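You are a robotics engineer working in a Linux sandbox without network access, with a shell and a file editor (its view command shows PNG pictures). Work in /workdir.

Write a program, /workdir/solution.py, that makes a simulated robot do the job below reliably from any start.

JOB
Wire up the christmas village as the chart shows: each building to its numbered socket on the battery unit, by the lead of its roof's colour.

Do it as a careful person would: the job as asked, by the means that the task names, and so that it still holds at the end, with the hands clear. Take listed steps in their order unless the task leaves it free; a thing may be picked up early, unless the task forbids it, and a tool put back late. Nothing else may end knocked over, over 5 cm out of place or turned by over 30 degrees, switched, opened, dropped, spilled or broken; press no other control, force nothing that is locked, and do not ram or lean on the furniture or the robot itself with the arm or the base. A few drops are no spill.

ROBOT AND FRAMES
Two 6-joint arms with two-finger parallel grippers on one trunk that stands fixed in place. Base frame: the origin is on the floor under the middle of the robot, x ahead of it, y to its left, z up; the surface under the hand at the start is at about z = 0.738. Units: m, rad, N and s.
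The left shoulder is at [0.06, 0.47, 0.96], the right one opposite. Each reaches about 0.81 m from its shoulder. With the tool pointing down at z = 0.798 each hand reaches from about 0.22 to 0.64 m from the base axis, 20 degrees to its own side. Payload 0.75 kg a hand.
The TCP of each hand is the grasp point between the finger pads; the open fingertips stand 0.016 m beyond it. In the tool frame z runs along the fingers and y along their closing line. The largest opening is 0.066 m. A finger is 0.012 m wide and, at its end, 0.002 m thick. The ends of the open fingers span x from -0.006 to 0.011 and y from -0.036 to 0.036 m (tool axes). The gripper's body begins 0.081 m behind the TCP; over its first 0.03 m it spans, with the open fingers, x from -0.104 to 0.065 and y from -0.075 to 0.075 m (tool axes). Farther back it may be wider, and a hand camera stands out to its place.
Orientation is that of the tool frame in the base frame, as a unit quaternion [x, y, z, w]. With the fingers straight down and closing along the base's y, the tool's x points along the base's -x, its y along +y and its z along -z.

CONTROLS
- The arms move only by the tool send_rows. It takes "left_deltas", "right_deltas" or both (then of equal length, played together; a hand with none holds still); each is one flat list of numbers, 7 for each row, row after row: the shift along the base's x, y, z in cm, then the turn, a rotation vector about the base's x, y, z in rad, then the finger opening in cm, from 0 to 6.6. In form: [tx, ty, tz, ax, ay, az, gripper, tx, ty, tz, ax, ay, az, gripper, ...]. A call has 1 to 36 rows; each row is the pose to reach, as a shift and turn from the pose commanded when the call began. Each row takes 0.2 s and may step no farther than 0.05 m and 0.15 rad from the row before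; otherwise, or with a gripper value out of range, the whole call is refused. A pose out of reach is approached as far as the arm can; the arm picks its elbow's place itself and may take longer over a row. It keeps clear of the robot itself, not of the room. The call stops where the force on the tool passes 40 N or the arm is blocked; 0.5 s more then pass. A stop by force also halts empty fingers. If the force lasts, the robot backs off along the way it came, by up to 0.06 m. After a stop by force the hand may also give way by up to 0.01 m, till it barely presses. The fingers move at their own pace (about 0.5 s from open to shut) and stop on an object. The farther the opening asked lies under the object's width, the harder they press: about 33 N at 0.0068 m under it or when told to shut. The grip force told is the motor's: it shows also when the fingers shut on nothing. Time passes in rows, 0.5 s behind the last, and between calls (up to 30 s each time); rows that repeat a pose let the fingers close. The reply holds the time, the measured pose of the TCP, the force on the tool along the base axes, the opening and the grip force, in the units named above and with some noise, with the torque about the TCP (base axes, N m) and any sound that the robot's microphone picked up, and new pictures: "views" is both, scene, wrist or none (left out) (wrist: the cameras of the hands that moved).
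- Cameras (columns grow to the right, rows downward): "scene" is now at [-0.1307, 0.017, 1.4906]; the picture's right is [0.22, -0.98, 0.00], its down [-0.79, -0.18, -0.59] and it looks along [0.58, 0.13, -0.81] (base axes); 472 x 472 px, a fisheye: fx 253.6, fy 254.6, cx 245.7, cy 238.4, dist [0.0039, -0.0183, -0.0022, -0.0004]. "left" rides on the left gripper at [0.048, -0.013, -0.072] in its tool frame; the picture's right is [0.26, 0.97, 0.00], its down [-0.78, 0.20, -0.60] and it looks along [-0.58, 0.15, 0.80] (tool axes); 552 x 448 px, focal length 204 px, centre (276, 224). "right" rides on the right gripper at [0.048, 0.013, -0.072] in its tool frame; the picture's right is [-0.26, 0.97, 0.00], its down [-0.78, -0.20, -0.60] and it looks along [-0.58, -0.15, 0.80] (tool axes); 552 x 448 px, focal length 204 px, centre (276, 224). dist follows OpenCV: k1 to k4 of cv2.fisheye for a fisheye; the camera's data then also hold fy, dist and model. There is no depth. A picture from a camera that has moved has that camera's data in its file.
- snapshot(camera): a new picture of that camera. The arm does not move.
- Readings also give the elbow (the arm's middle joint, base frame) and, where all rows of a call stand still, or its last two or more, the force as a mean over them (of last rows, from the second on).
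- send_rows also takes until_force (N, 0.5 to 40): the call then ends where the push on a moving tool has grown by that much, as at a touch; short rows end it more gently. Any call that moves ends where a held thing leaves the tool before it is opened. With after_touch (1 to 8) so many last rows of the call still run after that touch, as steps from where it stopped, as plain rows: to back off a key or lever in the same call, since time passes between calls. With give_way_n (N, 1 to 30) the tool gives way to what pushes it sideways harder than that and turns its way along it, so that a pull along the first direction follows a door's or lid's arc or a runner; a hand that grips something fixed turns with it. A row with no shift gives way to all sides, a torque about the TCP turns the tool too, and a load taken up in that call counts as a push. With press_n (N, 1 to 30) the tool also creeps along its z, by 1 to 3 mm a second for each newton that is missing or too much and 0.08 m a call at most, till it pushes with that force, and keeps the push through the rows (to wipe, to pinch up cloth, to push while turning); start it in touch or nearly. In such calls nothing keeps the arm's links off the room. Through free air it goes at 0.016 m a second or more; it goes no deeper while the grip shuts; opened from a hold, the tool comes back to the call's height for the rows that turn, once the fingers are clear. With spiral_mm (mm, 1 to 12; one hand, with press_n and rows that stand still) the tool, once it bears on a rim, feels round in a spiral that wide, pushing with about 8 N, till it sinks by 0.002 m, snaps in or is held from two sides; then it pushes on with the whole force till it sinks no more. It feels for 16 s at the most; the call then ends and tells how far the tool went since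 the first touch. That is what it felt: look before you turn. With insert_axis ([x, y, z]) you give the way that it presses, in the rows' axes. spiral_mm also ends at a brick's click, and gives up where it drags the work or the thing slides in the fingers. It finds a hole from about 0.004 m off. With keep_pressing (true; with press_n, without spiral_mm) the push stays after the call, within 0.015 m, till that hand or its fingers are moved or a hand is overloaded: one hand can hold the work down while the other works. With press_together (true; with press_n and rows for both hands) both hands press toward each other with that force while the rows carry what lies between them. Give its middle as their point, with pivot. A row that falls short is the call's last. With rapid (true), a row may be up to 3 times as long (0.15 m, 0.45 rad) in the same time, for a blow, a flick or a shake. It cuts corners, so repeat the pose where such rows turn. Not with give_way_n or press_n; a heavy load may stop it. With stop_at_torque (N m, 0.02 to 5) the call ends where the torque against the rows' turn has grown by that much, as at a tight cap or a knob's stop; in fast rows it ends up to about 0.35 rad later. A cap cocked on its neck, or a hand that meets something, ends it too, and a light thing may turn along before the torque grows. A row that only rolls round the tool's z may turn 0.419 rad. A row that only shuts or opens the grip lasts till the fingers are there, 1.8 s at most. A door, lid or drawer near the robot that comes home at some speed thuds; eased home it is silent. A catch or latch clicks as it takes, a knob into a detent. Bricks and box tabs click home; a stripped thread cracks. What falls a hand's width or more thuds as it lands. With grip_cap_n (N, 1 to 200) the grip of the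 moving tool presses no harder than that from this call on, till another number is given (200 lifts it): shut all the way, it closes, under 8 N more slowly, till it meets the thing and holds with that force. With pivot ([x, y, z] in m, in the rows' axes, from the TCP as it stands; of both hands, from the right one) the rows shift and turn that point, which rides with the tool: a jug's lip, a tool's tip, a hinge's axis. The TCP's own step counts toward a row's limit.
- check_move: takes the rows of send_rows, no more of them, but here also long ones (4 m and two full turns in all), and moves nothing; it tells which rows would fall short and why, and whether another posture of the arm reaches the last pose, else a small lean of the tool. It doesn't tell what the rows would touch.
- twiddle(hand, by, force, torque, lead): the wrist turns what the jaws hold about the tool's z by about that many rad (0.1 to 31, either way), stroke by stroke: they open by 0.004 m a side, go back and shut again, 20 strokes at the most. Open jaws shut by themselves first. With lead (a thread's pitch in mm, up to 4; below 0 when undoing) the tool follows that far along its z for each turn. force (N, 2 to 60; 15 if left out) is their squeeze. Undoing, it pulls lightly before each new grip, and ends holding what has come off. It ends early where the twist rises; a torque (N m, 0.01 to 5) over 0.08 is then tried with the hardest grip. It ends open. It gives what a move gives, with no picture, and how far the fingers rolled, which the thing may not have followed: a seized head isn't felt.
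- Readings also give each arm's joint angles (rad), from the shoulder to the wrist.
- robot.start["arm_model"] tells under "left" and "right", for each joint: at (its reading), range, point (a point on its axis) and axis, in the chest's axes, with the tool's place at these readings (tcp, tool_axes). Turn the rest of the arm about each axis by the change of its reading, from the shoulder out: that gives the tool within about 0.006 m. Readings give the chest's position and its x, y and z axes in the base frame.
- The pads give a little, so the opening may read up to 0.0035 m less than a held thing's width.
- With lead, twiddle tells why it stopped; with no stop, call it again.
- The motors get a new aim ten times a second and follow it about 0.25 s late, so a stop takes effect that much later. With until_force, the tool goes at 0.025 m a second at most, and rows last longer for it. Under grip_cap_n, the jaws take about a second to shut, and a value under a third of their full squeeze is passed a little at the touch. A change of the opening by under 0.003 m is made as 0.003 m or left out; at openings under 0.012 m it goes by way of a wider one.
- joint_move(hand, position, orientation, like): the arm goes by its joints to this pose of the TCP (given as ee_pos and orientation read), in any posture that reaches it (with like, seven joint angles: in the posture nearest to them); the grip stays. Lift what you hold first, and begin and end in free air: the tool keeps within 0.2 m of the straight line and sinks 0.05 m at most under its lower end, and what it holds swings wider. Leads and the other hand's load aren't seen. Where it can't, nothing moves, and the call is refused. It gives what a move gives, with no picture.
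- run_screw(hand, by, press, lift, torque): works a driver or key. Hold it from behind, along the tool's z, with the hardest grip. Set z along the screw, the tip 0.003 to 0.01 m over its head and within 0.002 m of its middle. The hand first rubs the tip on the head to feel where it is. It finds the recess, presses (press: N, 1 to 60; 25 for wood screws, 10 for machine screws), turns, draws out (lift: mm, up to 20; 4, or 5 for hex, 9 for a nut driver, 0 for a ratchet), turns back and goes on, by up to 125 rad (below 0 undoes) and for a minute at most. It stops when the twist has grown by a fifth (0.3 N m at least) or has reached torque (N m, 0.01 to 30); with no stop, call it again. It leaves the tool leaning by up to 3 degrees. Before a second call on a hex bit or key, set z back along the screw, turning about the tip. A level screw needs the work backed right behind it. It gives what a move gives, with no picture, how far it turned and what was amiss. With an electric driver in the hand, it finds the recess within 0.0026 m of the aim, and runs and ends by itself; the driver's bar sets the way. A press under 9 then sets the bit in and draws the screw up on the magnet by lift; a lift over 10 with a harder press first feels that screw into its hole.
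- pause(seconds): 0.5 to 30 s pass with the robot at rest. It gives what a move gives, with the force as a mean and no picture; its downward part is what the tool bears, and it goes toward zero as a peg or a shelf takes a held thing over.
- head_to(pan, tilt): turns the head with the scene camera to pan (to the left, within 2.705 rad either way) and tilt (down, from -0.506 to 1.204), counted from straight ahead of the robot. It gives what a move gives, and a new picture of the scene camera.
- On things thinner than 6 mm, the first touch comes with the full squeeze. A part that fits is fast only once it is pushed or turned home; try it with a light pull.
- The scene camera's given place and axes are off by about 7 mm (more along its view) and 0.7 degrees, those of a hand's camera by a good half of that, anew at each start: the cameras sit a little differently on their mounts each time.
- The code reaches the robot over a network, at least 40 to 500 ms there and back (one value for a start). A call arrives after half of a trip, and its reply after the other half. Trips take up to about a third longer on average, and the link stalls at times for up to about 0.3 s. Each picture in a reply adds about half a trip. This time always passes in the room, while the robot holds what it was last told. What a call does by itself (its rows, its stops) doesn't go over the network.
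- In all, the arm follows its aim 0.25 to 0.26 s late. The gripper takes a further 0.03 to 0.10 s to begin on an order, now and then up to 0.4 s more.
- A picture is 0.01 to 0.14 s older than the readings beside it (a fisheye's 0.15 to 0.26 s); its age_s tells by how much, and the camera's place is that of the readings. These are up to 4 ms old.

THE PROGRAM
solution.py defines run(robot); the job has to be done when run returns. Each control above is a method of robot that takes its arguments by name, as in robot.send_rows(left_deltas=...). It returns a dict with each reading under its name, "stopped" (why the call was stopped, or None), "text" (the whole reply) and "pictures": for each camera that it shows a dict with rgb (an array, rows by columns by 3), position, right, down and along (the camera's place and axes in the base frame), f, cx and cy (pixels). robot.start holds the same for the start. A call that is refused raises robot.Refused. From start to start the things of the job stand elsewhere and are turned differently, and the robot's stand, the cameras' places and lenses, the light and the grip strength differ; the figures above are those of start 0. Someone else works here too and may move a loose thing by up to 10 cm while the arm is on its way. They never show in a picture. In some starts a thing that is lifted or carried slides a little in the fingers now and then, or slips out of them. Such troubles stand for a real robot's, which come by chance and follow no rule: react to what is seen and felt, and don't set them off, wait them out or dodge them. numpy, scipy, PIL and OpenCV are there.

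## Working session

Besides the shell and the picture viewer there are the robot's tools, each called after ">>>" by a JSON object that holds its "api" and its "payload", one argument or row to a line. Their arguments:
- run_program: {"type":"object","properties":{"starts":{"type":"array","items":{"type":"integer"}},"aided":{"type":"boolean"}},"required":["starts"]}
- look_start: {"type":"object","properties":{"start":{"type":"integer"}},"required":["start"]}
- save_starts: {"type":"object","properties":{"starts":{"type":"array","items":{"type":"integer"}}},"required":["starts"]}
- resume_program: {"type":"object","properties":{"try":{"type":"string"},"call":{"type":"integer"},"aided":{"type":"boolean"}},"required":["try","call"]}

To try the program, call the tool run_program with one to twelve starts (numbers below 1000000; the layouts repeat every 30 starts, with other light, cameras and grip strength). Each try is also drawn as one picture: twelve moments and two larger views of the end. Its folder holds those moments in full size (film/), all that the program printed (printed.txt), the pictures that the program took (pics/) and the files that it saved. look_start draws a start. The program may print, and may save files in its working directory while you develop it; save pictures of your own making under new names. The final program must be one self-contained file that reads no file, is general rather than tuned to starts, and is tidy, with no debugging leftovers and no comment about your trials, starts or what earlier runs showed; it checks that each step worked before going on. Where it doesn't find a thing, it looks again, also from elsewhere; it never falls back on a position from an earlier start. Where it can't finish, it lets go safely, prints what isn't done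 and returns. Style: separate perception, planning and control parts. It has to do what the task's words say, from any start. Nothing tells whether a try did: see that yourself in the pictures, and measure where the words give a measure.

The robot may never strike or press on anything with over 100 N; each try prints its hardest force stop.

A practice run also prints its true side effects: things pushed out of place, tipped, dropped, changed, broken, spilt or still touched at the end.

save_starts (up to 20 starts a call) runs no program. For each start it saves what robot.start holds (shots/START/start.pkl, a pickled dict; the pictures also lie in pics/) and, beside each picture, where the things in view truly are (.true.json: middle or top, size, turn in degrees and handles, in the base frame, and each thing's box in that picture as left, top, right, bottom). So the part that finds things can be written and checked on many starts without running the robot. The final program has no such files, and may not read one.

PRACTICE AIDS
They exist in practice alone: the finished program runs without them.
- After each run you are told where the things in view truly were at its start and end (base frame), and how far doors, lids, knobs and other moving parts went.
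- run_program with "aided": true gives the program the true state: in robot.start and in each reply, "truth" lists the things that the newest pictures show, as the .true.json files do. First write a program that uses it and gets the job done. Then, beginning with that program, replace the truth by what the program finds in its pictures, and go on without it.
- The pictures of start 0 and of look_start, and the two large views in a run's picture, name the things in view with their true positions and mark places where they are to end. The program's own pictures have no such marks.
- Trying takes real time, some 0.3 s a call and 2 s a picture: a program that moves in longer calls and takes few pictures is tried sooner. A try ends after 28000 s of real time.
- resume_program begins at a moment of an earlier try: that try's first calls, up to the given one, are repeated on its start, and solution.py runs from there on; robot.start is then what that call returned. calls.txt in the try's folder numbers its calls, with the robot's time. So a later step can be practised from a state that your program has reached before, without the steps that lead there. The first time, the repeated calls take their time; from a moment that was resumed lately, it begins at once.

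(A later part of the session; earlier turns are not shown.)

View /workdir/dev/v/end0.png

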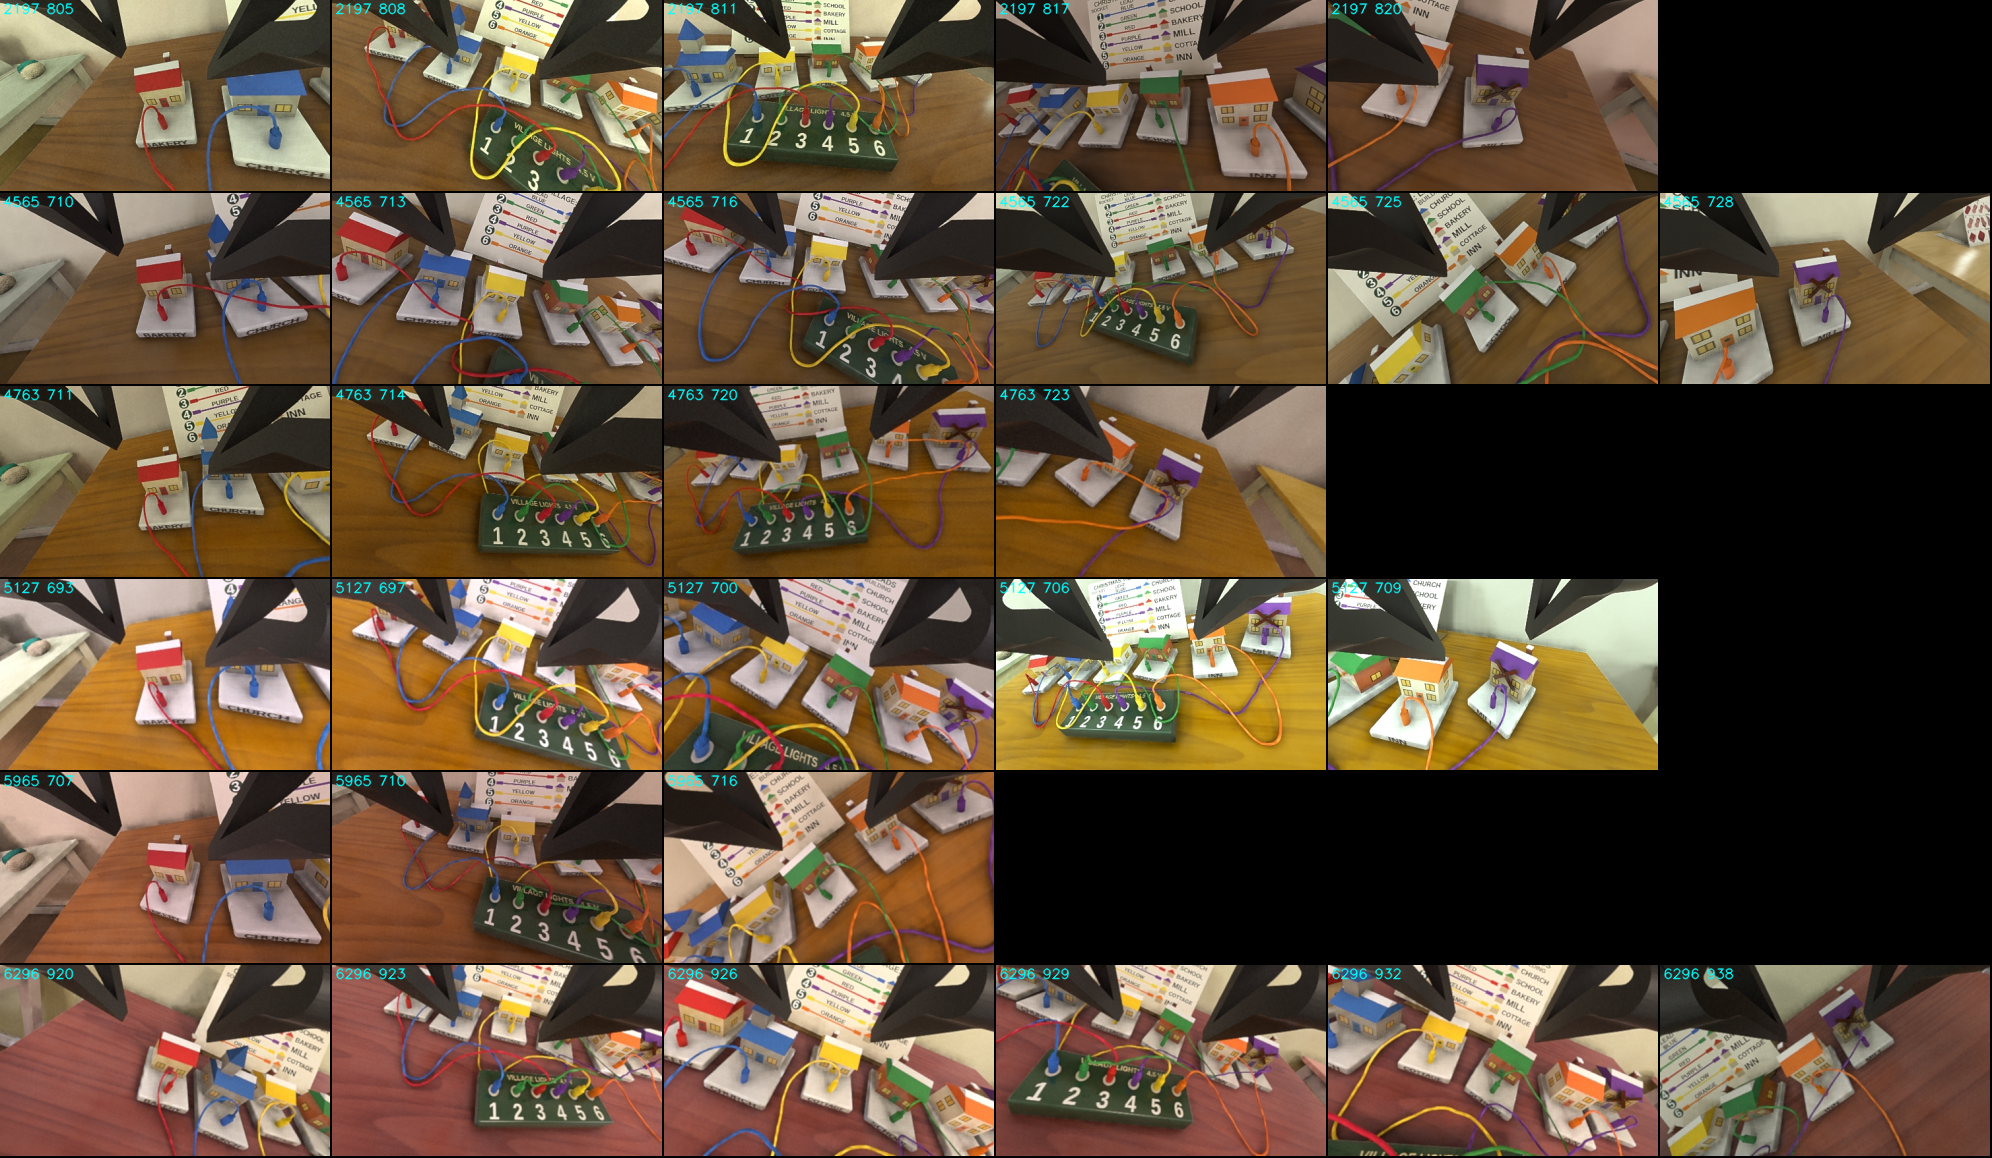

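View /workdir/dev/v/end1.png

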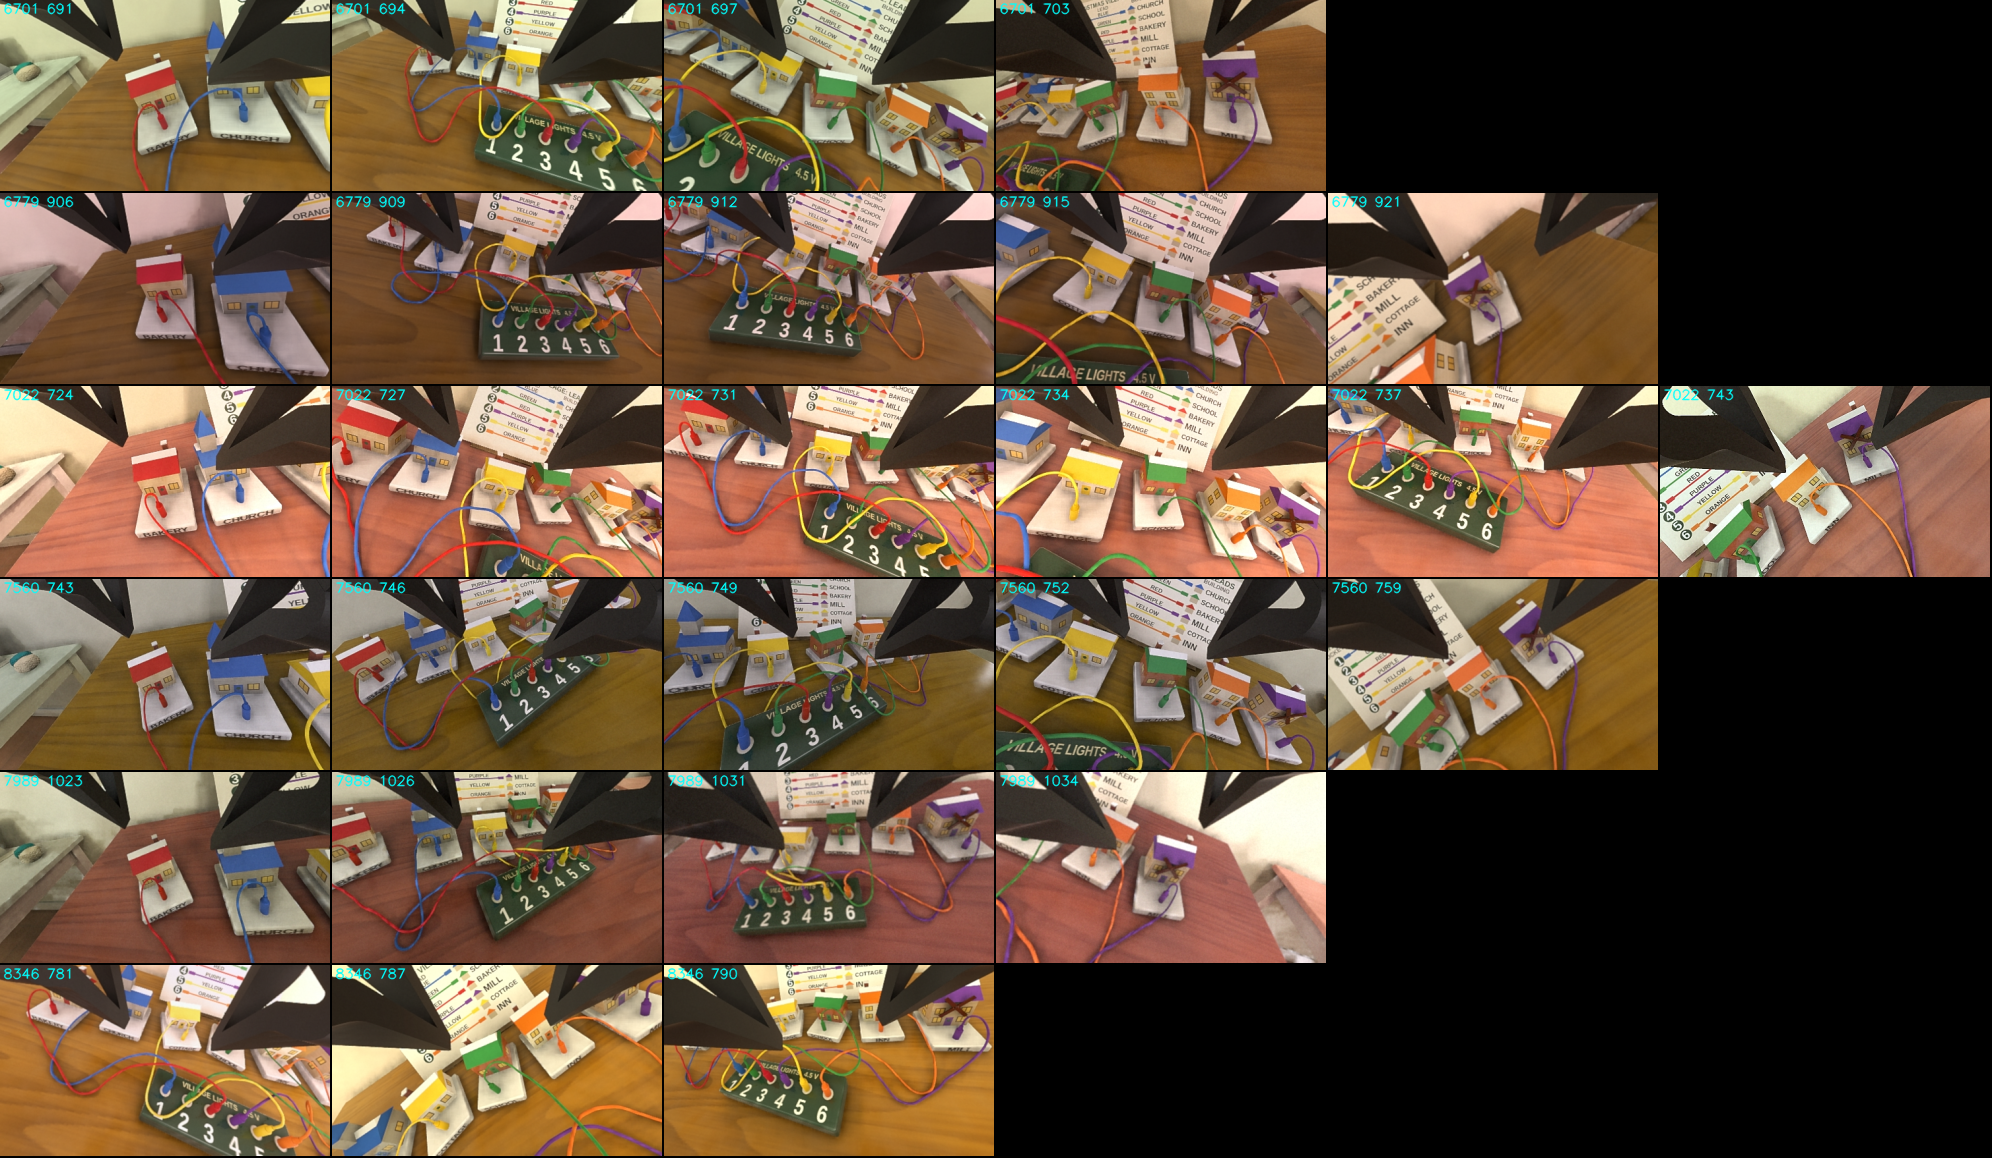

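```bash
cd /workdir && md5sum solution.py dev/final_067.py && ls && ls dev | head -100 && cat dev/sheet2.py && cat dev/F.py
```

```text
febd5a6c0d1ff8356fffd8059b4871c3  solution.py
febd5a6c0d1ff8356fffd8059b4871c3  dev/final_067.py
dev
pics
runs
shots
solution.py
src
start0
F.py
S.py
T.png
__pycache__
aims.py
all.py
base.py
body.py
build.sh
cal4.pkl
calib.pkl
calib.py
calstudy.py
cam.py
cast.py
cast2.py
circ.txt
cramp.py
crop.py
e.py
e1.py
e2.py
ed.py
ends.py
ends2.py
ends3.py
ent.py
faces.pkl
faces.py
final_049.py
final_057.py
final_062.py
final_063.py
final_067.py
fit.py
h_pinch.txt
hardset.py
kv.py
l017_0.pkl
l017_1.pkl
l017_2.pkl
l017_3.pkl
l019_0.pkl
l019_1.pkl
lab.py
lay.pkl
lay30.py
lint.py
mkdb.py
mklay.py
mkset.py
mont.py
mont2.py
moved.py
mv.py
note.py
over.py
over2.py
over3.py
over4.py
pic.py
plan.py
plugfit.py
pluglab.py
plugset.py
plugshow.py
plugtest.py
push.py
resume.py
seq.py
sheet.py
sheet2.py
src_022
src_057
src_062
src_063x
src_066
st.py
stands.py
start_scene.py
story.py
sum.py
t.py
t1.py
t2.py
t3.py
t4.py
t5.py
t6.py
t7.py
t8.py
t9.py
t_pinch.txt
tail.py
top.py
tr.py
trials.py
v
wall.py
wd.py
"""sheet2.py RUN firstcall lastcall cols [out] [full]: contact sheet by call numbers"""
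import glob,sys
from PIL import Image,ImageDraw
r=sys.argv[1];num=lambda f:int(f.split('/')[-1].split('_')[0])
fs=sorted(glob.glob(f'/workdir/runs/{r}/pics/*.png'),key=num)
a,b,cols=int(sys.argv[2]),int(sys.argv[3]),int(sys.argv[4])
fs=[f for f in fs if a<=num(f)<=b];W=1800;w=W//cols;full='full' in sys.argv;h=w*448//552 if full else w*3//4
M=Image.new('RGB',(W,h*((len(fs)+cols-1)//cols)))
for i,f in enumerate(fs):
    im=Image.open(f).convert('RGB')
    if not full: im=im.crop((96,30,456,300))
    im=im.resize((w,h),Image.LANCZOS)
    ImageDraw.Draw(im).text((3,3),f.split('/')[-1][:-4],fill=(255,255,0));M.paste(im,(i%cols*w,i//cols*h))
M.save('/workdir/dev/v/%s.png'%(sys.argv[5] if len(sys.argv)>5 else 'a'));print(len(fs))
"""views from the picture folders of final builds (no calibration)"""
from S import *
from PIL import Image
class Fake:
    mount=Pose(np.zeros(3))
    def __init__(s): s.white=np.full(3,200.)
    def true(s,a,r): return r
_R=pickle.load(open('/workdir/shots/0/start.pkl','rb')) if os.path.exists('/workdir/shots/0/start.pkl') else Run('061_start221').log[0][2]
MOUNT={h:Pose(_R[h+'_ee_pos'],Rotation.from_quat(_R[h+'_orientation']).as_matrix()).inverse()*camera_pose(_R['pictures'][h]) for h in SIDE}
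num=lambda f:int(f.split('/')[-1].split('_')[0])
def load(f):
    j={k:(np.array(v) if isinstance(v,list) else v) for k,v in json.load(open(f[:-4]+'.json')).items()};j['rgb']=np.array(Image.open(f).convert('RGB'));return j
class Pics:
    def __init__(s,name):
        s.name=name;s.fs={num(f):f for f in sorted(glob.glob(f'/workdir/runs/{name}/pics/*.png'),key=num)};s.cal={h:Fake() for h in SIDE}
        c=f'/tmp/white_{name}.pkl'
        if not os.path.exists(c):
            u=find_unit_roughly(View(load(sorted(glob.glob(f'/workdir/runs/{name}/pics/00[5-9]_scene.png'))[-1])),TABLE_GUESS);W={}
            for h in SIDE:
                S=[sight_unit(s.view(n),u) for n in [n for n in s.fs if n>9 and s.hand(n)==h][:6]]
                W[h]=np.median([white_of_marks(x) for x in S if x],0)
            pickle.dump((W,u.p,u.R),open(c,'wb'))
        W,p,R=pickle.load(open(c,'rb'));s.unit=Pose(p,R)
        for h in SIDE: s.cal[h].white=W[h]
    def hand(s,n): return s.fs[n].split('_')[-1][:-4]
    def meta(s,n): return camera_pose(json.load(open(s.fs[n][:-4]+'.json')))
    def view(s,n,opening=.066):
        p=load(s.fs[n]);h=s.hand(n);return View(p,s.cal[h],None,Lens(p).free_of_fingers(MOUNT[h],opening))
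    def survey(s):
        ns=[n for n in s.fs if 60<n<215 and s.hand(n)!='scene'];dip={n:np.degrees(np.arcsin(-(s.meta(n).R@GAZE)[2])) for n in ns}
        low=min(s.meta(n).p[2] for n in ns if n>130);first=next(n for n in ns if n>125 and s.meta(n).p[2]<max(.915,low+.05))
        chart=max(n for n in ns if n<first and dip[n]<48)
        return [n for n in ns if chart<n<first]
def names(): return [os.path.basename(d) for d in sorted(glob.glob('/workdir/runs/0[5-9]*')) if glob.glob(d+'/pics/00[5-9]_scene.png') and len(os.listdir(d+'/pics'))>250]
```

```bash
cd /workdir && ls -d */ && ls tries 2>/dev/null | tail -30; ls runs 2>/dev/null | tail -30
```

```text
dev/
pics/
runs/
shots/
src/
start0/
066_start406
066_start408
066_start409
066_start410
066_start413
066_start416
067_start2470
067_start2534
067_start3511
067_start3951
067_start5468
067_start5578
067_start6114
067_start7130
067_start8182
067_start8703
067_start8777
067_start8923
068_start2197
068_start4565
068_start4763
068_start5127
068_start5965
068_start6296
068_start6701
068_start6779
068_start7022
068_start7560
068_start7989
068_start8346
```

```bash
cd /workdir && for d in runs/067_* runs/068_*; do echo "$d calls=$(wc -l < $d/calls.txt) pics=$(ls $d/pics/*.png | wc -l) :: $(cat $d/printed.txt | tr '\n' '|' | cut -c1-200)"; done; ls runs/068_start7989; head -5 runs/068_start7989/calls.txt; tail -3 runs/068_start7989/calls.txt
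```

```text
runs/067_start2470 calls=657 pics=142 :: 12 of 12 plugs are home in their sockets.|
runs/067_start2534 calls=741 pics=155 :: 12 of 12 plugs are home in their sockets.|
runs/067_start3511 calls=690 pics=143 :: 12 of 12 plugs are home in their sockets.|
runs/067_start3951 calls=730 pics=156 :: 12 of 12 plugs are home in their sockets.|
runs/067_start5468 calls=673 pics=145 :: 12 of 12 plugs are home in their sockets.|
runs/067_start5578 calls=662 pics=141 :: 12 of 12 plugs are home in their sockets.|
runs/067_start6114 calls=852 pics=164 :: 12 of 12 plugs are home in their sockets.|
runs/067_start7130 calls=704 pics=152 :: 12 of 12 plugs are home in their sockets.|
runs/067_start8182 calls=738 pics=161 :: 12 of 12 plugs are home in their sockets.|
runs/067_start8703 calls=670 pics=144 :: 12 of 12 plugs are home in their sockets.|
runs/067_start8777 calls=727 pics=159 :: 12 of 12 plugs are home in their sockets.|
runs/067_start8923 calls=967 pics=205 :: 12 of 12 plugs are home in their sockets.|
runs/068_start2197 calls=763 pics=153 :: 12 of 12 plugs are home in their sockets.|
runs/068_start4565 calls=676 pics=142 :: 12 of 12 plugs are home in their sockets.|
runs/068_start4763 calls=667 pics=140 :: 12 of 12 plugs are home in their sockets.|
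runs/068_start5127 calls=657 pics=142 :: 12 of 12 plugs are home in their sockets.|
runs/068_start5965 calls=663 pics=141 :: 12 of 12 plugs are home in their sockets.|
runs/068_start6296 calls=879 pics=181 :: 12 of 12 plugs are home in their sockets.|
runs/068_start6701 calls=654 pics=142 :: 12 of 12 plugs are home in their sockets.|
runs/068_start6779 calls=864 pics=182 :: 12 of 12 plugs are home in their sockets.|
runs/068_start7022 calls=690 pics=147 :: 12 of 12 plugs are home in their sockets.|
runs/068_start7560 calls=704 pics=152 :: 12 of 12 plugs are home in their sockets.|
runs/068_start7989 calls=977 pics=199 :: 12 of 12 plugs are home in their sockets.|
runs/068_start8346 calls=731 pics=150 :: 12 of 12 plugs are home in their sockets.|
calls.txt
film
film.png
pics
printed.txt
solution.py
1 5.0 s send_rows
2 6.1 s pause
3 9.7 s send_rows
4 10.8 s pause
5 12.0 s head_to
975 1571.6 s snapshot
976 1574.6 s send_rows
977 1575.7 s pause
```

```bash
cd /workdir && grep -n "^class \|^def \|^    def \|^# " solution.py | sed -n 1,260p
```

```text
21:# ----------------------------------------------------------------------------
22:# Geometry and kinematics
23:# ----------------------------------------------------------------------------
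35:def unit(v):
40:def turn(rotvec):
44:def rotvec_of(matrix):
48:def heading(yaw):
52:def yaw_of(v):
56:def wrap(angle):
60:def ramp(value, none, full, least=0.0):
65:def angle_between(a, b):
69:def frame_from(z, x):
76:class Pose:
79:    def __init__(self, p, R=None):
84:    def level(p, yaw):
87:    def __mul__(self, other):
90:    def inverse(self):
93:    def to_world(self, points):
96:    def to_local(self, points):
99:    def shifted(self, by):
102:    def toward(self, other, share):
108:    def yaw(self):
112:class Kinematics:
115:    def __init__(self, hand, model, chest):
120:    def chain(self, q):
135:    def forward(self, q):
138:    def jacobian(self, q, point):
143:    def _reach(self, point, tip):
155:    def placed(self, point, wrist):
160:    def stretch(self, pose):
164:    def postures(self, pose):
176:    def nearest(self, pose, like):
181:    def margin(self, q):
185:# ----------------------------------------------------------------------------
186:# Models of the hand and of the things
187:# ----------------------------------------------------------------------------
202:# Cross-sections in the tool frame: z, x from, x to, y from, y to (fingers: y from the pad).
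214:def finger_sections(opening, side):
218:def outline_points(sections, step):
220:    def spread(a, b):
232:def hand_points(opening):
238:class Block:
245:    def beside(self, points):
249:    def shrunk(self, by):
252:    def covers(self, points, margin=0.0):
255:    def distance(self, points):
260:def socket_places():
266:class Plug:
273:    def carried(self, frame):
278:    def tip(self):
281:    def block(self):
286:class End:
291:    def __str__(self):
296:class Village:
309:    def socket(self, end):
314:    def side(self, colour):
318:    def plugs(self, colour, least=0.0):
323:    def flats(self):
330:    def flat_under(self, place):
335:    def off_the_wall(self, plug):
341:    def lying(self, plug):
348:    def uprights(self):
358:    def blocks(self):
368:# ----------------------------------------------------------------------------
369:# Perception: pictures and calibration
370:# ----------------------------------------------------------------------------
372:def tone(ratio):
378:def chroma(ratio):
384:def hue(ratio):
388:def tint(ratio):
395:def colour_name(ratio):
400:def coloured(ratio, name):
406:class Calibration:
410:    def __init__(self, kinematics):
416:    def offsets(self):
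420:    def mount(self):
423:    def true(self, angles, read):
429:class Lens:
430:    def __init__(self, picture):
436:    def pixels(self, local):
444:    def free_of_fingers(self, mount, opening, margin=0.002):
456:def camera_pose(picture):
461:class View:
464:    def __init__(self, picture, calibration=None, angles=None, free=None):
472:    def camera(self):
478:    def white(self):
482:    def tint(self):
486:    def vividness(self):
489:    def shows(self, points):
493:    def pixels(self, points):
497:def sample(image, pixels, border=cv2.BORDER_REPLICATE):
502:class Patch:
505:    def __init__(self, view, plane, half_x, half_y, cell):
513:    def place(self, cells):
516:    def stencil(self, radius, yaw=0.0):
523:def likeness(image, pattern):
529:def mean_over(image, shape):
535:def peaks(score, least, apart):
543:class Sighting:
550:    def __post_init__(self):
554:def adjust(sightings, table):
564:    def apply(x):
569:    def misfits(x):
579:# ----------------------------------------------------------------------------
580:# Perception: the battery unit
581:# ----------------------------------------------------------------------------
583:def find_unit_roughly(view, table):
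605:def find_rings(patch):
615:def white_middle(view, frame, half_x, half_y):
630:def sight_unit(view, rough):
651:def white_of_marks(sighting):
658:def unit_from_marks(marks):
663:def white_marks(patch, white):
670:def unit_face(view, unit_pose):
675:def locate_unit(view, face, about, shift, swing):
689:# ----------------------------------------------------------------------------
690:# Perception: the buildings and the chart
691:# ----------------------------------------------------------------------------
693:def find_holes(patch, white):
704:def dark_middle(view, place):
715:def base_yaw(view, hole):
722:    def outline(yaw):
734:class BuildingSeen:
741:def find_buildings(view, middle, half_x, half_y):
759:def read_chart(view, middle):
775:# ----------------------------------------------------------------------------
776:# Perception: the plugs
777:# ----------------------------------------------------------------------------
779:def plug_outline(sides=12, shoulder=(0.0052,) * 2, sleeve=0.0042):
781:    def rim(x, y):
791:# The last column tells where along the plug its own colour is sampled for each point.
800:def outline_scores(view, camera, outline, middles, axes, gap):
815:def loose_plug_scores(views, middles, axes, gap):
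825:def fit_plug(scoring, guess, shifts, swings, gaps):
840:def portrait(view, plug):
847:def judged(view, plug):
869:def find_blobs(patch, white):
878:def likeliest_plug(views, places, tilts=(0,)):
899:def plug_in_space(views, seen):
910:def resting_place(view, place, village):
914:    def on_ray(height):
922:def in_plain_sight(view, places):
929:def find_plugs(view, village):
943:def refind_plug(view, plug):
954:def held_plug(view, mount, guess):
961:# ----------------------------------------------------------------------------
962:# Perception: the cords
963:# ----------------------------------------------------------------------------
965:def cord_mask(patch, white):
967:    def ground(image):
978:def cords_beside(view, frame):
986:def cords_below(view, table):
993:def lead_masks(ratio, ground):
1002:def overlaps(view, village):
1004:    def along_lines(mask, cells):
1021:def cords_at(view, plug):
1037:def unveiled(view, colour):
1049:# ----------------------------------------------------------------------------
1050:# Perception: a socket from close by
1051:# ----------------------------------------------------------------------------
1056:def sight_hole(view, place, within, least=0.7):
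1073:def shows_empty(view, hole):
1077:def plug_stands_in(view, hole, colour):
1082:def standing_plug(views, hole, colour):
1084:    def scoring(middles, axes, gap):
1092:def follow_socket(view, village, end):
1106:def crossing(rays, height):
1116:# ----------------------------------------------------------------------------
1117:# Planning: postures, routes and places to look from
1118:# ----------------------------------------------------------------------------
1129:class Planner:
1132:    def __init__(self, arm, village):
1138:    def margin(self, q):
1141:    def postures(self, pose, any_bend=False):
1145:    def clearance(self, q, opening, blocks):
1156:    def legs(self, start, goal, stray, depth=4):
1166:    def hemmed_in(self):
1172:    def way_up(self):
1178:    def route(self, goal, held, low):
1201:    def rest_posture(self):
1206:    def viewpoints(self, points, directions, distances, any_bend=False):
1222:    def in_front(self, tool):
1228:def looking_down(azimuths, dips):
1233:def effort(a, b):
1238:def varied(postures, start, count):
1252:# ----------------------------------------------------------------------------
1253:# Planning: how to take a plug and how to put it in
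1254:# ----------------------------------------------------------------------------
1255:# The fingers take a lying plug from behind, at a slant. Tipped by a right angle, the hand then
1256:# holds it pin down, with the camera looking at pin and socket.
1266:# The room for a move: clearance from obstacles, stretch of the arm, bend of the wrist, margin of the joints.
1272:class Grasp:
1281:    def opening(self):
1285:    def cost(self):
1288:    def held(self, colour):
1292:    def pose(self, plug, back=0.0, up=0.0):
1302:    def way(self, plug):
1308:class Pinch:
1313:    def pose(self, plug, out=0.0, up=0.0):
1320:    def way(self, plug):
1332:class Insertion:
1336:    def pose(self, held, hole, back=0.0, up=0.0):
1342:    def way(self, held, hole):
1348:class Option:
1355:class PlugPlanner(Planner):
1356:    def __init__(self, arm, village):
1360:    def rated(self, move, way, opening, blocks, cost, tightest=1.0):
1374:    def obstacles(self, place, give):
1380:    def round_plug(self, plug):
1384:    def grasps(self, plug, grasps, squeeze=0.0):
1389:    def wall_grasps(self, plug):
1393:    def pinches(self, plug):
1398:    def can_slide(self, plug, grasp, back):
1403:    def run_up(self, plug, grasp, cords):
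1408:    def insertions(self, held, socket, tightest=1.0):
1415:    def grasps_for(self, plug, socket):
1423:    def difficulty(self, end):
1429:    def free_places(self, origin):
1444:    def off_to_the_side(self, plug):
1450:    def taking_cost(self, plug):
1453:    def winding_cost(self, posture):
1458:    def laying(self, origin, grasp, taker):
1474:def cost_from(posture, option):
1478:def cheapest(options, posture):
1482:def off_the_cord(plug, village, backward):
1488:def inner_first(plugs, socket):
1495:def working_order(village):
1503:    def harm(first, then):
1516:def next_end(pending, village, arms):
1518:    def difficulty(end, seated):
1521:    def in_the_way(end):
1528:# ----------------------------------------------------------------------------
1529:# Control: one arm
1530:# ----------------------------------------------------------------------------
1532:class Setback(Exception):
1536:# By how much a joint's aim has to lead it: against the weight (per metre of lever), and against friction.
1545:class Arm:
1548:    def __init__(self, robot, hand):
1559:    def note(self, reply):
1565:    def reading(self, name):
1569:    def posture(self):
1573:    def pose(self):
1577:    def mount(self):
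1580:    def free_pixels(self, opening):
1583:    def look(self):
1587:    def lag(self, angles):
1593:    def strain(self, force):
1597:    def send(self, aims):
1612:    def check_arrival(self):
1618:    def leading(self, angles, direction):
1622:    def swing(self, angles):
1634:    def travel(self, path):
1651:    def glide(self, goal, pace=0.012):
1669:    def bear(self, push, circle=0.0, aside=0.0):
1679:    def touch_down(self, goal, within):
1693:    def grip(self, opening):
1697:    def holds_plug(self):
1701:# ----------------------------------------------------------------------------
1702:# Control: one hand at work
1703:# ----------------------------------------------------------------------------
```

```bash
cd /workdir && sed -n 1701,2373p solution.py | cut -c1-170 | head -420
```

```text
# ----------------------------------------------------------------------------
# Control: one hand at work
# ----------------------------------------------------------------------------

# Where the pin is while the hole is looked at: before, over and beside it. The last three are for when cords hide it.
SIGHTING_STATIONS = [(0.04, 0.06, 0), (0, 0.045, 0), (0, 0.012, 0), (0.015, 0.03, 0), (0, 0.06, 0.02), (0, 0.06, -0.02)]
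SLEEVE_AT = 0.018                           # from a plug's middle
PINCH_DEPTH = 0.0185                        # so far below a sleeve a held pin would end when the fingertips pinch it
CORD_CELLS = 18                             # how much of a held plug's portrait a cord covers at least
OVER_CORD = 0.005                           # the height at which fingertips pass over a lying cord
MOST_SNAGS = 3                              # after so many tries to get rid of it, a slack cord may come along
TUG = 3.2                                   # N; more than friction shows while the hand rises
HELD_BACK = 0.009                           # more than a free hand falls short of its aim
HARDEST_PUSH = 31                           # N; one step more still stays under the robot's own limit
RIGHTING = 2000                             # N for each metre that the pushing hand has drifted


class Hand:
    """Looks at things with one arm, takes plugs, lays them down and plugs them in."""

    def __init__(self, arm, village):
        self.arm, self.village = arm, village
        self.planner = PlugPlanner(arm, village)
        self.grasp = self.held = self.origin = None       # the held plug: in the tool's frame, and as it lay
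        self.parked = False
        self.snags = Counter()              # how often a cord has come along with a plug of each colour
        self.middles_seen = [0.0]           # where, between the fingers, the camera has shown held plugs

    def go(self, posture, low=False):
        path = self.planner.route(posture, self.held, low)
        if path is None:
            raise Setback(f"there is no clear way for the {self.arm.hand} arm")
        self.parked = False
        self.arm.travel(path)

    def begin(self, option, low=False):
        self.planner.tried.append(option.posture)
        self.go(option.posture, low)

    def park(self):
        if not self.parked:
            self.go(self.planner.rest_posture())
            self.parked = True

    def look_at(self, points, directions, distances):
        """A view of all these points, or None."""
        postures = self.planner.viewpoints(points, directions, distances)
        if not postures:
            return None
        self.go(min(postures, key=lambda q: effort(q, self.arm.posture)))
        if self.arm.opening != WIDE_OPEN:
            self.arm.grip(WIDE_OPEN)
        return self.arm.look()

    def pick(self, plug, option):
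        arm, grasp, crossed = self.arm, option.move, False
        arm.grip(grasp.opening)
        self.begin(option)
        if self.village.lying(plug):
            plug, crossed = self.come_down_on(plug, grasp)
        else:
            for up in (JUST_OVER, 0.004, 0):
                arm.glide(grasp.pose(plug, 0, up), 0.006)
        arm.grip(0)
        if not arm.holds_plug():
            raise Setback(f"the fingers did not get the {plug.colour} plug alone")
        self.grasp = Grasp(np.arctan2(-arm.pose.R[2, 2], arm.pose.R[2, 0]), 0, grasp.sense)
        self.held, self.origin, gripping = self.grasp.held(plug.colour), plug, arm.pose
        self.lift(plug, grasp, crossed)
        view = arm.look()
        self.check_grip(view)
        on_top, pinched = self.carried_cords(view)
        if on_top:
            self.shed_cord(off_the_cord(plug, self.village, backward=self.snags[plug.colour] % 2 == 0))
        if pinched and self.village.lying(plug) and self.snags[plug.colour] < MOST_SNAGS:
            self.grip_higher(gripping)
            self.lift(plug, grasp, crossed=True)
            self.shed_cord(self.planner.off_to_the_side(plug))

    def lift(self, plug, grasp, crossed):
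        """Raise the plug that has just been gripped; from under a cord it is first drawn back."""
        if crossed and self.planner.can_slide(plug, grasp, 0.035):
            self.carry(grasp.pose(plug, 0.035, 0.008), 0.006)
        self.carry(grasp.way(plug)[0])

    def grip_higher(self, gripping):
        """Put the plug back and take it with the very fingertips, which pass over a cord that lies beside it."""
        arm = self.arm
        for up in (JUST_OVER, OVER_CORD, OVER_CORD):
            arm.glide(gripping.shifted(up * UP), 0.006)
        arm.grip(RELEASE_OPENING)
        arm.grip(0)
        if not arm.holds_plug():
            raise Setback(f"the {self.held.colour} plug slipped")

    def carry(self, goal, pace=0.012):
        """Glide with a plug, and feel whether a cord holds it back."""
        self.arm.glide(goal, pace)
        if np.hypot(*(self.arm.pose.p - goal.p)[:2]) > HELD_BACK:
            self.shed_cord(off_the_cord(self.origin, self.village, backward=False))

    def shed_cord(self, elsewhere):
        """Lay a plug that has brought a cord along about where this one lies, to take it anew."""
        self.snags[elsewhere.colour] += 1
        self.origin = elsewhere
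        self.lay()
        raise Setback(f"a cord has come along with the {elsewhere.colour} plug")

    def carried_cords(self, view):
        """Whether a cord shows on the held plug, and whether one shows close by it, while the hand goes to and fro."""
        arm = self.arm
        suspects, (_, across, along) = cords_at(view, self.held.carried(arm.pose)), arm.pose.R.T
        for aside in (-0.015, 0.015):
            if suspects.sum((1, 2)).max() > CORD_CELLS:
                arm.glide(arm.pose.shifted(aside * np.sign(across[0]) * across - 0.015 * along))
                suspects = cords_at(arm.look(), self.held.carried(arm.pose)) & [
                    mean_over(suspect, np.ones((size, size))) > 0.1 for suspect, size in zip(suspects, (3, 7))]
        return suspects.sum((1, 2)) > CORD_CELLS

    def come_down_on(self, plug, grasp):
        """Set the open fingers down round a lying plug; gives that as last seen, and whether cords cross it."""
        arm = self.arm
        view = arm.look()
        found = refind_plug(view, plug)
        if found is None:
            raise Setback(f"the {plug.colour} plug is not where it was seen")
        cords = cords_beside(view, Pose.level(found.middle + 0.004 * UP, yaw_of(grasp.sense * found.axis)))
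        back = self.planner.run_up(found, grasp, cords)
        arm.glide(grasp.pose(found, back, JUST_OVER))
        plug = refind_plug(arm.look(), found) or found
        if back:
            arm.touch_down(grasp.pose(plug, back), 0.005)
            rest = arm.pose.p[2] - grasp.pose(plug).p[2]
            arm.glide(grasp.pose(plug, 0, rest + 0.003), 0.004)
            arm.touch_down(grasp.pose(plug, 0, rest), 0.003)
        else:
            self.land(grasp.pose(plug), self.village.off_the_wall(plug))
        return plug, np.any(abs(cords) < PLUG_HALF)

    def land(self, pose, outward):
        """Set the fingers down; if one comes to rest on top of a wall, try again farther out."""
        arm = self.arm
        arm.touch_down(pose, 0.005)
        for out in (0.0025, 0.005, 0.0075):
            if outward.any() and arm.pose.p[2] - pose.p[2] > 0.007:
                arm.glide(pose.shifted(out * outward + JUST_OVER * UP), 0.004)
                arm.touch_down(pose.shifted(out * outward), 0.005)

    def check_grip(self, view):
        if not self.arm.holds_plug():
            raise Setback(f"the {self.held.colour} plug slipped")
        self.held = held_plug(view, self.arm.mount, self.held)
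        self.middles_seen.append(self.held.middle[1])
        self.held.middle[1] = np.median(self.middles_seen)

    def lay(self, taker=None):
        """Put the held plug down, turned so that the taker can plug it in; with no taker, by a short, low way."""
        arm = self.arm
        plug, option = self.planner.laying(self.origin, self.grasp, taker and taker.planner)
        if plug is None:
            raise Setback("there is no room to lay the plug down")
        self.begin(option, low=not taker)
        arm.glide(option.move.pose(plug, 0, JUST_OVER))
        arm.touch_down(option.move.pose(plug), 0.005)
        self.village.loose.insert(0, plug)
        self.let_go()
        return plug

    def draw_out(self, plug, option):
        """Draw a plug away from a wall that it lies against."""
        arm, pinch = self.arm, option.move
        arm.grip(PINCH_OPENING)
        self.begin(option)
        plug = refind_plug(arm.look(), plug) or plug
        _, over, on, out = pinch.way(plug)
        arm.glide(over)
        arm.touch_down(on, 0.006)
        arm.grip(0)
        arm.glide(arm.pose.shifted(out.p - on.p), 0.004)
        drawn = arm.reading("grip_width") > BODY_HALF
        self.let_go(PINCH_OPENING)
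        if not drawn:
            raise Setback(f"the {plug.colour} plug could not be drawn into the open")
        self.village.loose.insert(0, replace(plug, middle=plug.middle + (out.p - on.p) * [1, 1, 0], score=1.0))

    def let_go(self, opening=RELEASE_OPENING):
        arm = self.arm
        arm.bear(0)
        arm.grip(opening)
        self.held = None
        self.withdraw()

    def withdraw(self):
        """Draw the fingers back from under any cord; among other cords the hand first rises, unless one tugs at it."""
        arm = self.arm
        for pose in self.planner.way_up() if self.held or self.planner.hemmed_in() else []:
            arm.glide(pose)
            if arm.reading("mean force")[2] < -TUG:
                break
        arm.glide(arm.pose.shifted(0.025 * UP - 0.05 * arm.pose.R[:, 2]))

    def recover(self):
        """After a setback: put down what is held, get clear of the work, and shun the move that failed."""
        self.planner.failed += self.planner.tried[-1:]
        with suppress(Setback):
            if self.held and self.arm.holds_plug():
                if self.arm.pose.R[2, 0] < 0:
                    self.withdraw()
                self.lay(self)
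                return
        with suppress(Setback):
            if not self.parked:
                self.let_go()

    def plug_in(self, end):
        arm = self.arm
        insertion, view = self.approach(end)
        hole = self.close_in(insertion, self.village.socket(end).p, view)
        arm.snapped = False
        for ahead in (-0.0014, -0.0034, 0.001):
            if self.enter(insertion, hole + ahead * heading(insertion.azimuth)):
                break
            arm.bear(0)
            arm.glide(arm.pose.shifted(0.008 * UP), 0.004)
            self.check_grip(arm.look())
        else:
            raise Setback("the pin did not find the socket")
        upright = self.seat(insertion, hole)
        self.let_go()
        view = arm.look()
        if not (arm.snapped or upright) or shows_empty(view, hole):
            raise Setback("the plug did not stay in its socket")
        self.village.seated.add(end)
        if not arm.snapped:
            self.village.unsnapped.add(end)

    def approach(self, end):
        """Bring the plug before its socket, also if that has been moved; gives the insertion and a view."""
        for _ in range(3):
            option = cheapest(self.planner.insertions(self.held, self.village.socket(end), 1.15), self.arm.posture)
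            if option is None:
                break
            self.begin(option)
            view = self.arm.look()
            if follow_socket(view, self.village, end) < 2 * NOTABLE_SHIFT:
                return option.move, view
        raise Setback(f"the {self.arm.hand} hand can't bring the plug to its socket")

    def close_in(self, insertion, hole, view):
        """Bring the pin near the hole, looking at both on the way; gives the hole's place."""
        arm, rays, level = self.arm, [], hole[2]
        across = heading(insertion.azimuth + np.pi / 2)
        for count, (back, up, aside) in enumerate(SIGHTING_STATIONS):
            if count:
                self.carry(insertion.pose(self.held, hole + aside * across, back, up))
                view = arm.look()
            self.check_grip(view)
            seen = sight_hole(view, hole, 0.007 if rays else 0.014)
            if seen is not None:
                rays.append((view.camera.p, seen))
                hole = crossing(rays, level)
            if count >= 2 and len(rays) >= 2:
                break
        if not rays:
            raise Setback("the socket is not to be seen")
        if count > 2:
            arm.glide(insertion.pose(self.held, hole, 0, 0.03))
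            arm.glide(insertion.pose(self.held, hole, 0, 0.012))
        return hole

    def tip_from(self, hole):
        return self.arm.pose.to_world(self.held.tip) - hole

    def enter(self, insertion, hole):
        """Set the pin on the hole and work it in; tells whether it has gone in."""
        arm = self.arm
        for up in (0.007, 0.0045, 0.003, 0.003, 0.003):
            arm.glide(insertion.pose(self.held, hole, 0, up), 0.002)
            if up <= 0.003 and np.hypot(*self.tip_from(hole)[:2]) < 0.0007:
                break
        if np.hypot(*self.tip_from(hole)[:2]) > 0.006:
            raise Setback("something holds the hand back")
        for up in (0, -0.002, -0.004):
            arm.glide(insertion.pose(self.held, hole, 0, up), 0.0015)
            if self.tip_from(hole)[2] - up > 0.0012:
                break
        touched = self.tip_from(hole)[2]
        for push in (4, 6.5, 9, 9):
            arm.bear(push, 0.002)
            if self.tip_from(hole)[2] < max(-0.0032, touched - 0.003):
                break
        return self.tip_from(hole)[2] < max(-0.0022, touched - 0.002)

    def seat(self, insertion, hole):
        """Push the plug till it snaps home, if need be on its shoulder; else tells whether it stands upright."""
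        arm, plug = self.arm, None
        with suppress(Setback):
            self.push(0.008)
        self.held = self.grasp.held(self.held.colour)
        if not arm.snapped:
            with suppress(Setback):
                arm.grip(RELEASE_OPENING)
                self.press_shoulder(insertion, Plug(self.held.colour, hole + HALF_SEATED * UP, -UP))
        for beyond in (0.001, 0.001, 0.004, -0.003, 0.002, 0):
            with suppress(Setback):
                plug = None if arm.snapped else self.look_over(insertion, hole)
                if plug is None:
                    break
                self.press_shoulder(insertion, plug, beyond)
        return bool(plug) and plug.score > 0.4 and np.hypot(*(plug.middle - hole)[:2]) < 0.005

    def press_shoulder(self, insertion, plug, beyond=0.0):
        """Pinch a standing plug's sleeve, bring that over its pin (or so far beyond), and push."""
        arm, sleeve = self.arm, plug.middle - SLEEVE_AT * plug.axis
        for pace in (0.006, 0.002, 0.002):
            arm.glide(insertion.pose(self.held, sleeve, 0, -PINCH_DEPTH), pace)
        arm.grip(0)
        shift = (plug.tip - sleeve) * [0.9, 0.9, 0] + beyond * heading(insertion.azimuth)
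        if np.linalg.norm(shift) > 0.0025:
            upright = arm.pose.shifted(shift)
            for _ in range(2):
                arm.glide(upright, 0.002)
        if arm.reading("grip_width") > 0.0006:
            self.push(0.016)

    def look_over(self, insertion, hole):
        """Let go of a plug that stands in a socket, and look at it on the way up; gives it as it leans, or None."""
        arm, views = self.arm, []
        arm.grip(RELEASE_OPENING)
        for up in (0.005, 0.022, 0.04):
            arm.glide(insertion.pose(self.held, hole, 0, up), 0.006)
            views.append(arm.look())
        plug = standing_plug(views, hole, self.held.colour)
        return None if plug.score < 0.2 or shows_empty(views[-1], hole) else plug

    def push(self, depth):
        """Push down ever harder, without drifting aside, till the plug snaps in or the hand has sunk so far."""
        arm, start = self.arm, self.arm.pose.p
        for push in range(5, 36, 3):
            drift = arm.pose.p - start
            if arm.snapped or drift[2] < -depth or arm.reading("mean force")[2] > HARDEST_PUSH:
                break
            arm.bear(push, aside=np.clip(-RIGHTING * drift * [1, 1, 0], -5, 5))
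        arm.bear(0)


# ----------------------------------------------------------------------------
# Control: looking round
# ----------------------------------------------------------------------------

# Where to look first for leads: ahead of the battery unit, and out to either side of it.
LEAD_PLACES = [(0.03, 0.19), (-0.11, 0.17), (-0.12, 0.03), (-0.1, 0.31), (-0.22, 0.17)]
UNIT_MARKINGS = np.array(list(product((-0.05, 0.02), np.linspace(-0.125, 0.125, 6), [0])))     # their outline


def spread_about(middle, half_x, half_y, half_z=0.0):
    return middle + np.array(list(product((-1, 0, 1), repeat=3))) * [half_x, half_y, half_z]


class Survey:
    """Takes the cameras to the things and keeps the picture of the village up to date."""

    def __init__(self, robot, hands, village):
        self.robot, self.hands, self.village = robot, hands, village
        self.sightings, self.buildings_seen = [], []

    def use(self, hand):
        """Only one arm is over the table at a time."""
        for other in self.hands.values():
            if other is not hand:
                other.park()
        return hand

    def look_at(self, points, directions, distances, hand=None):
        """A view of the points by this hand, else by the nearer one if it can; None if there is none."""
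        nearer_first = sorted(self.hands.values(), key=lambda hand: -SIDE[hand.arm.hand] * points[:, 1].mean()
                              - (0 if hand.parked else 0.1))
        for hand in [hand] if hand else nearer_first:
            with suppress(Setback):
                if view := self.use(hand).look_at(points, directions, distances):
                    return view
        return None

    def first_look(self):
        village = self.village
        self.find_unit()
        for name in ("right", "left"):
            hand = self.use(self.hands[name])
            self.calibrate(hand)
            for aside in (0.36, 0.2, 0.02):
                self.look_for_buildings(village.unit.p + [0.15, SIDE[name] * aside, 0], hand)
        for ahead, aside in product((0.2, 0.1, 0.28), (0.44, 0.28, 0.1, -0.1, -0.28, -0.44)):
            if len({seen.colour for seen in self.buildings_seen}) < len(COLOURS):
                self.look_for_buildings(village.unit.p + [ahead, aside, 0])
        marks = self.fit()
        for colour in {seen.colour for seen in self.buildings_seen}:
            yaw = np.median([seen.frame.yaw for seen in self.buildings_seen if seen.colour == colour])
            village.buildings[colour] = Pose.level(marks[colour], yaw)
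        village.face = np.median([unit_face(sighting.view, village.unit) for sighting in self.sightings
                                  if sighting.height == UNIT_HEIGHT], 0)
        if not village.buildings:
            raise Setback("no building was found")
        self.read_chart()
        for side, (ahead, aside) in product((1, -1), LEAD_PLACES):
            colours = [colour for colour in village.buildings if village.side(colour) == side]
            if any(len(village.plugs(colour, SURE)) < 2 for colour in colours):
                self.look_for_plugs(village.unit.p + [ahead, side * aside, 0])

    def find_unit(self):
        self.use(None)
        for pan, tilt in ((0.0, 0.9), (0.4, 0.8), (-0.4, 0.8)):
            self.robot.head_to(pan=pan, tilt=tilt)
            view = View(self.robot.snapshot(camera="scene")["pictures"]["scene"])
            self.village.unit = find_unit_roughly(view, self.village.table)
            if self.village.unit:
                return
        raise Setback("the battery unit was not found")

    def calibrate(self, hand):
        """Look at the unit's markings from many sides, to learn the errors of an arm and its camera."""
```

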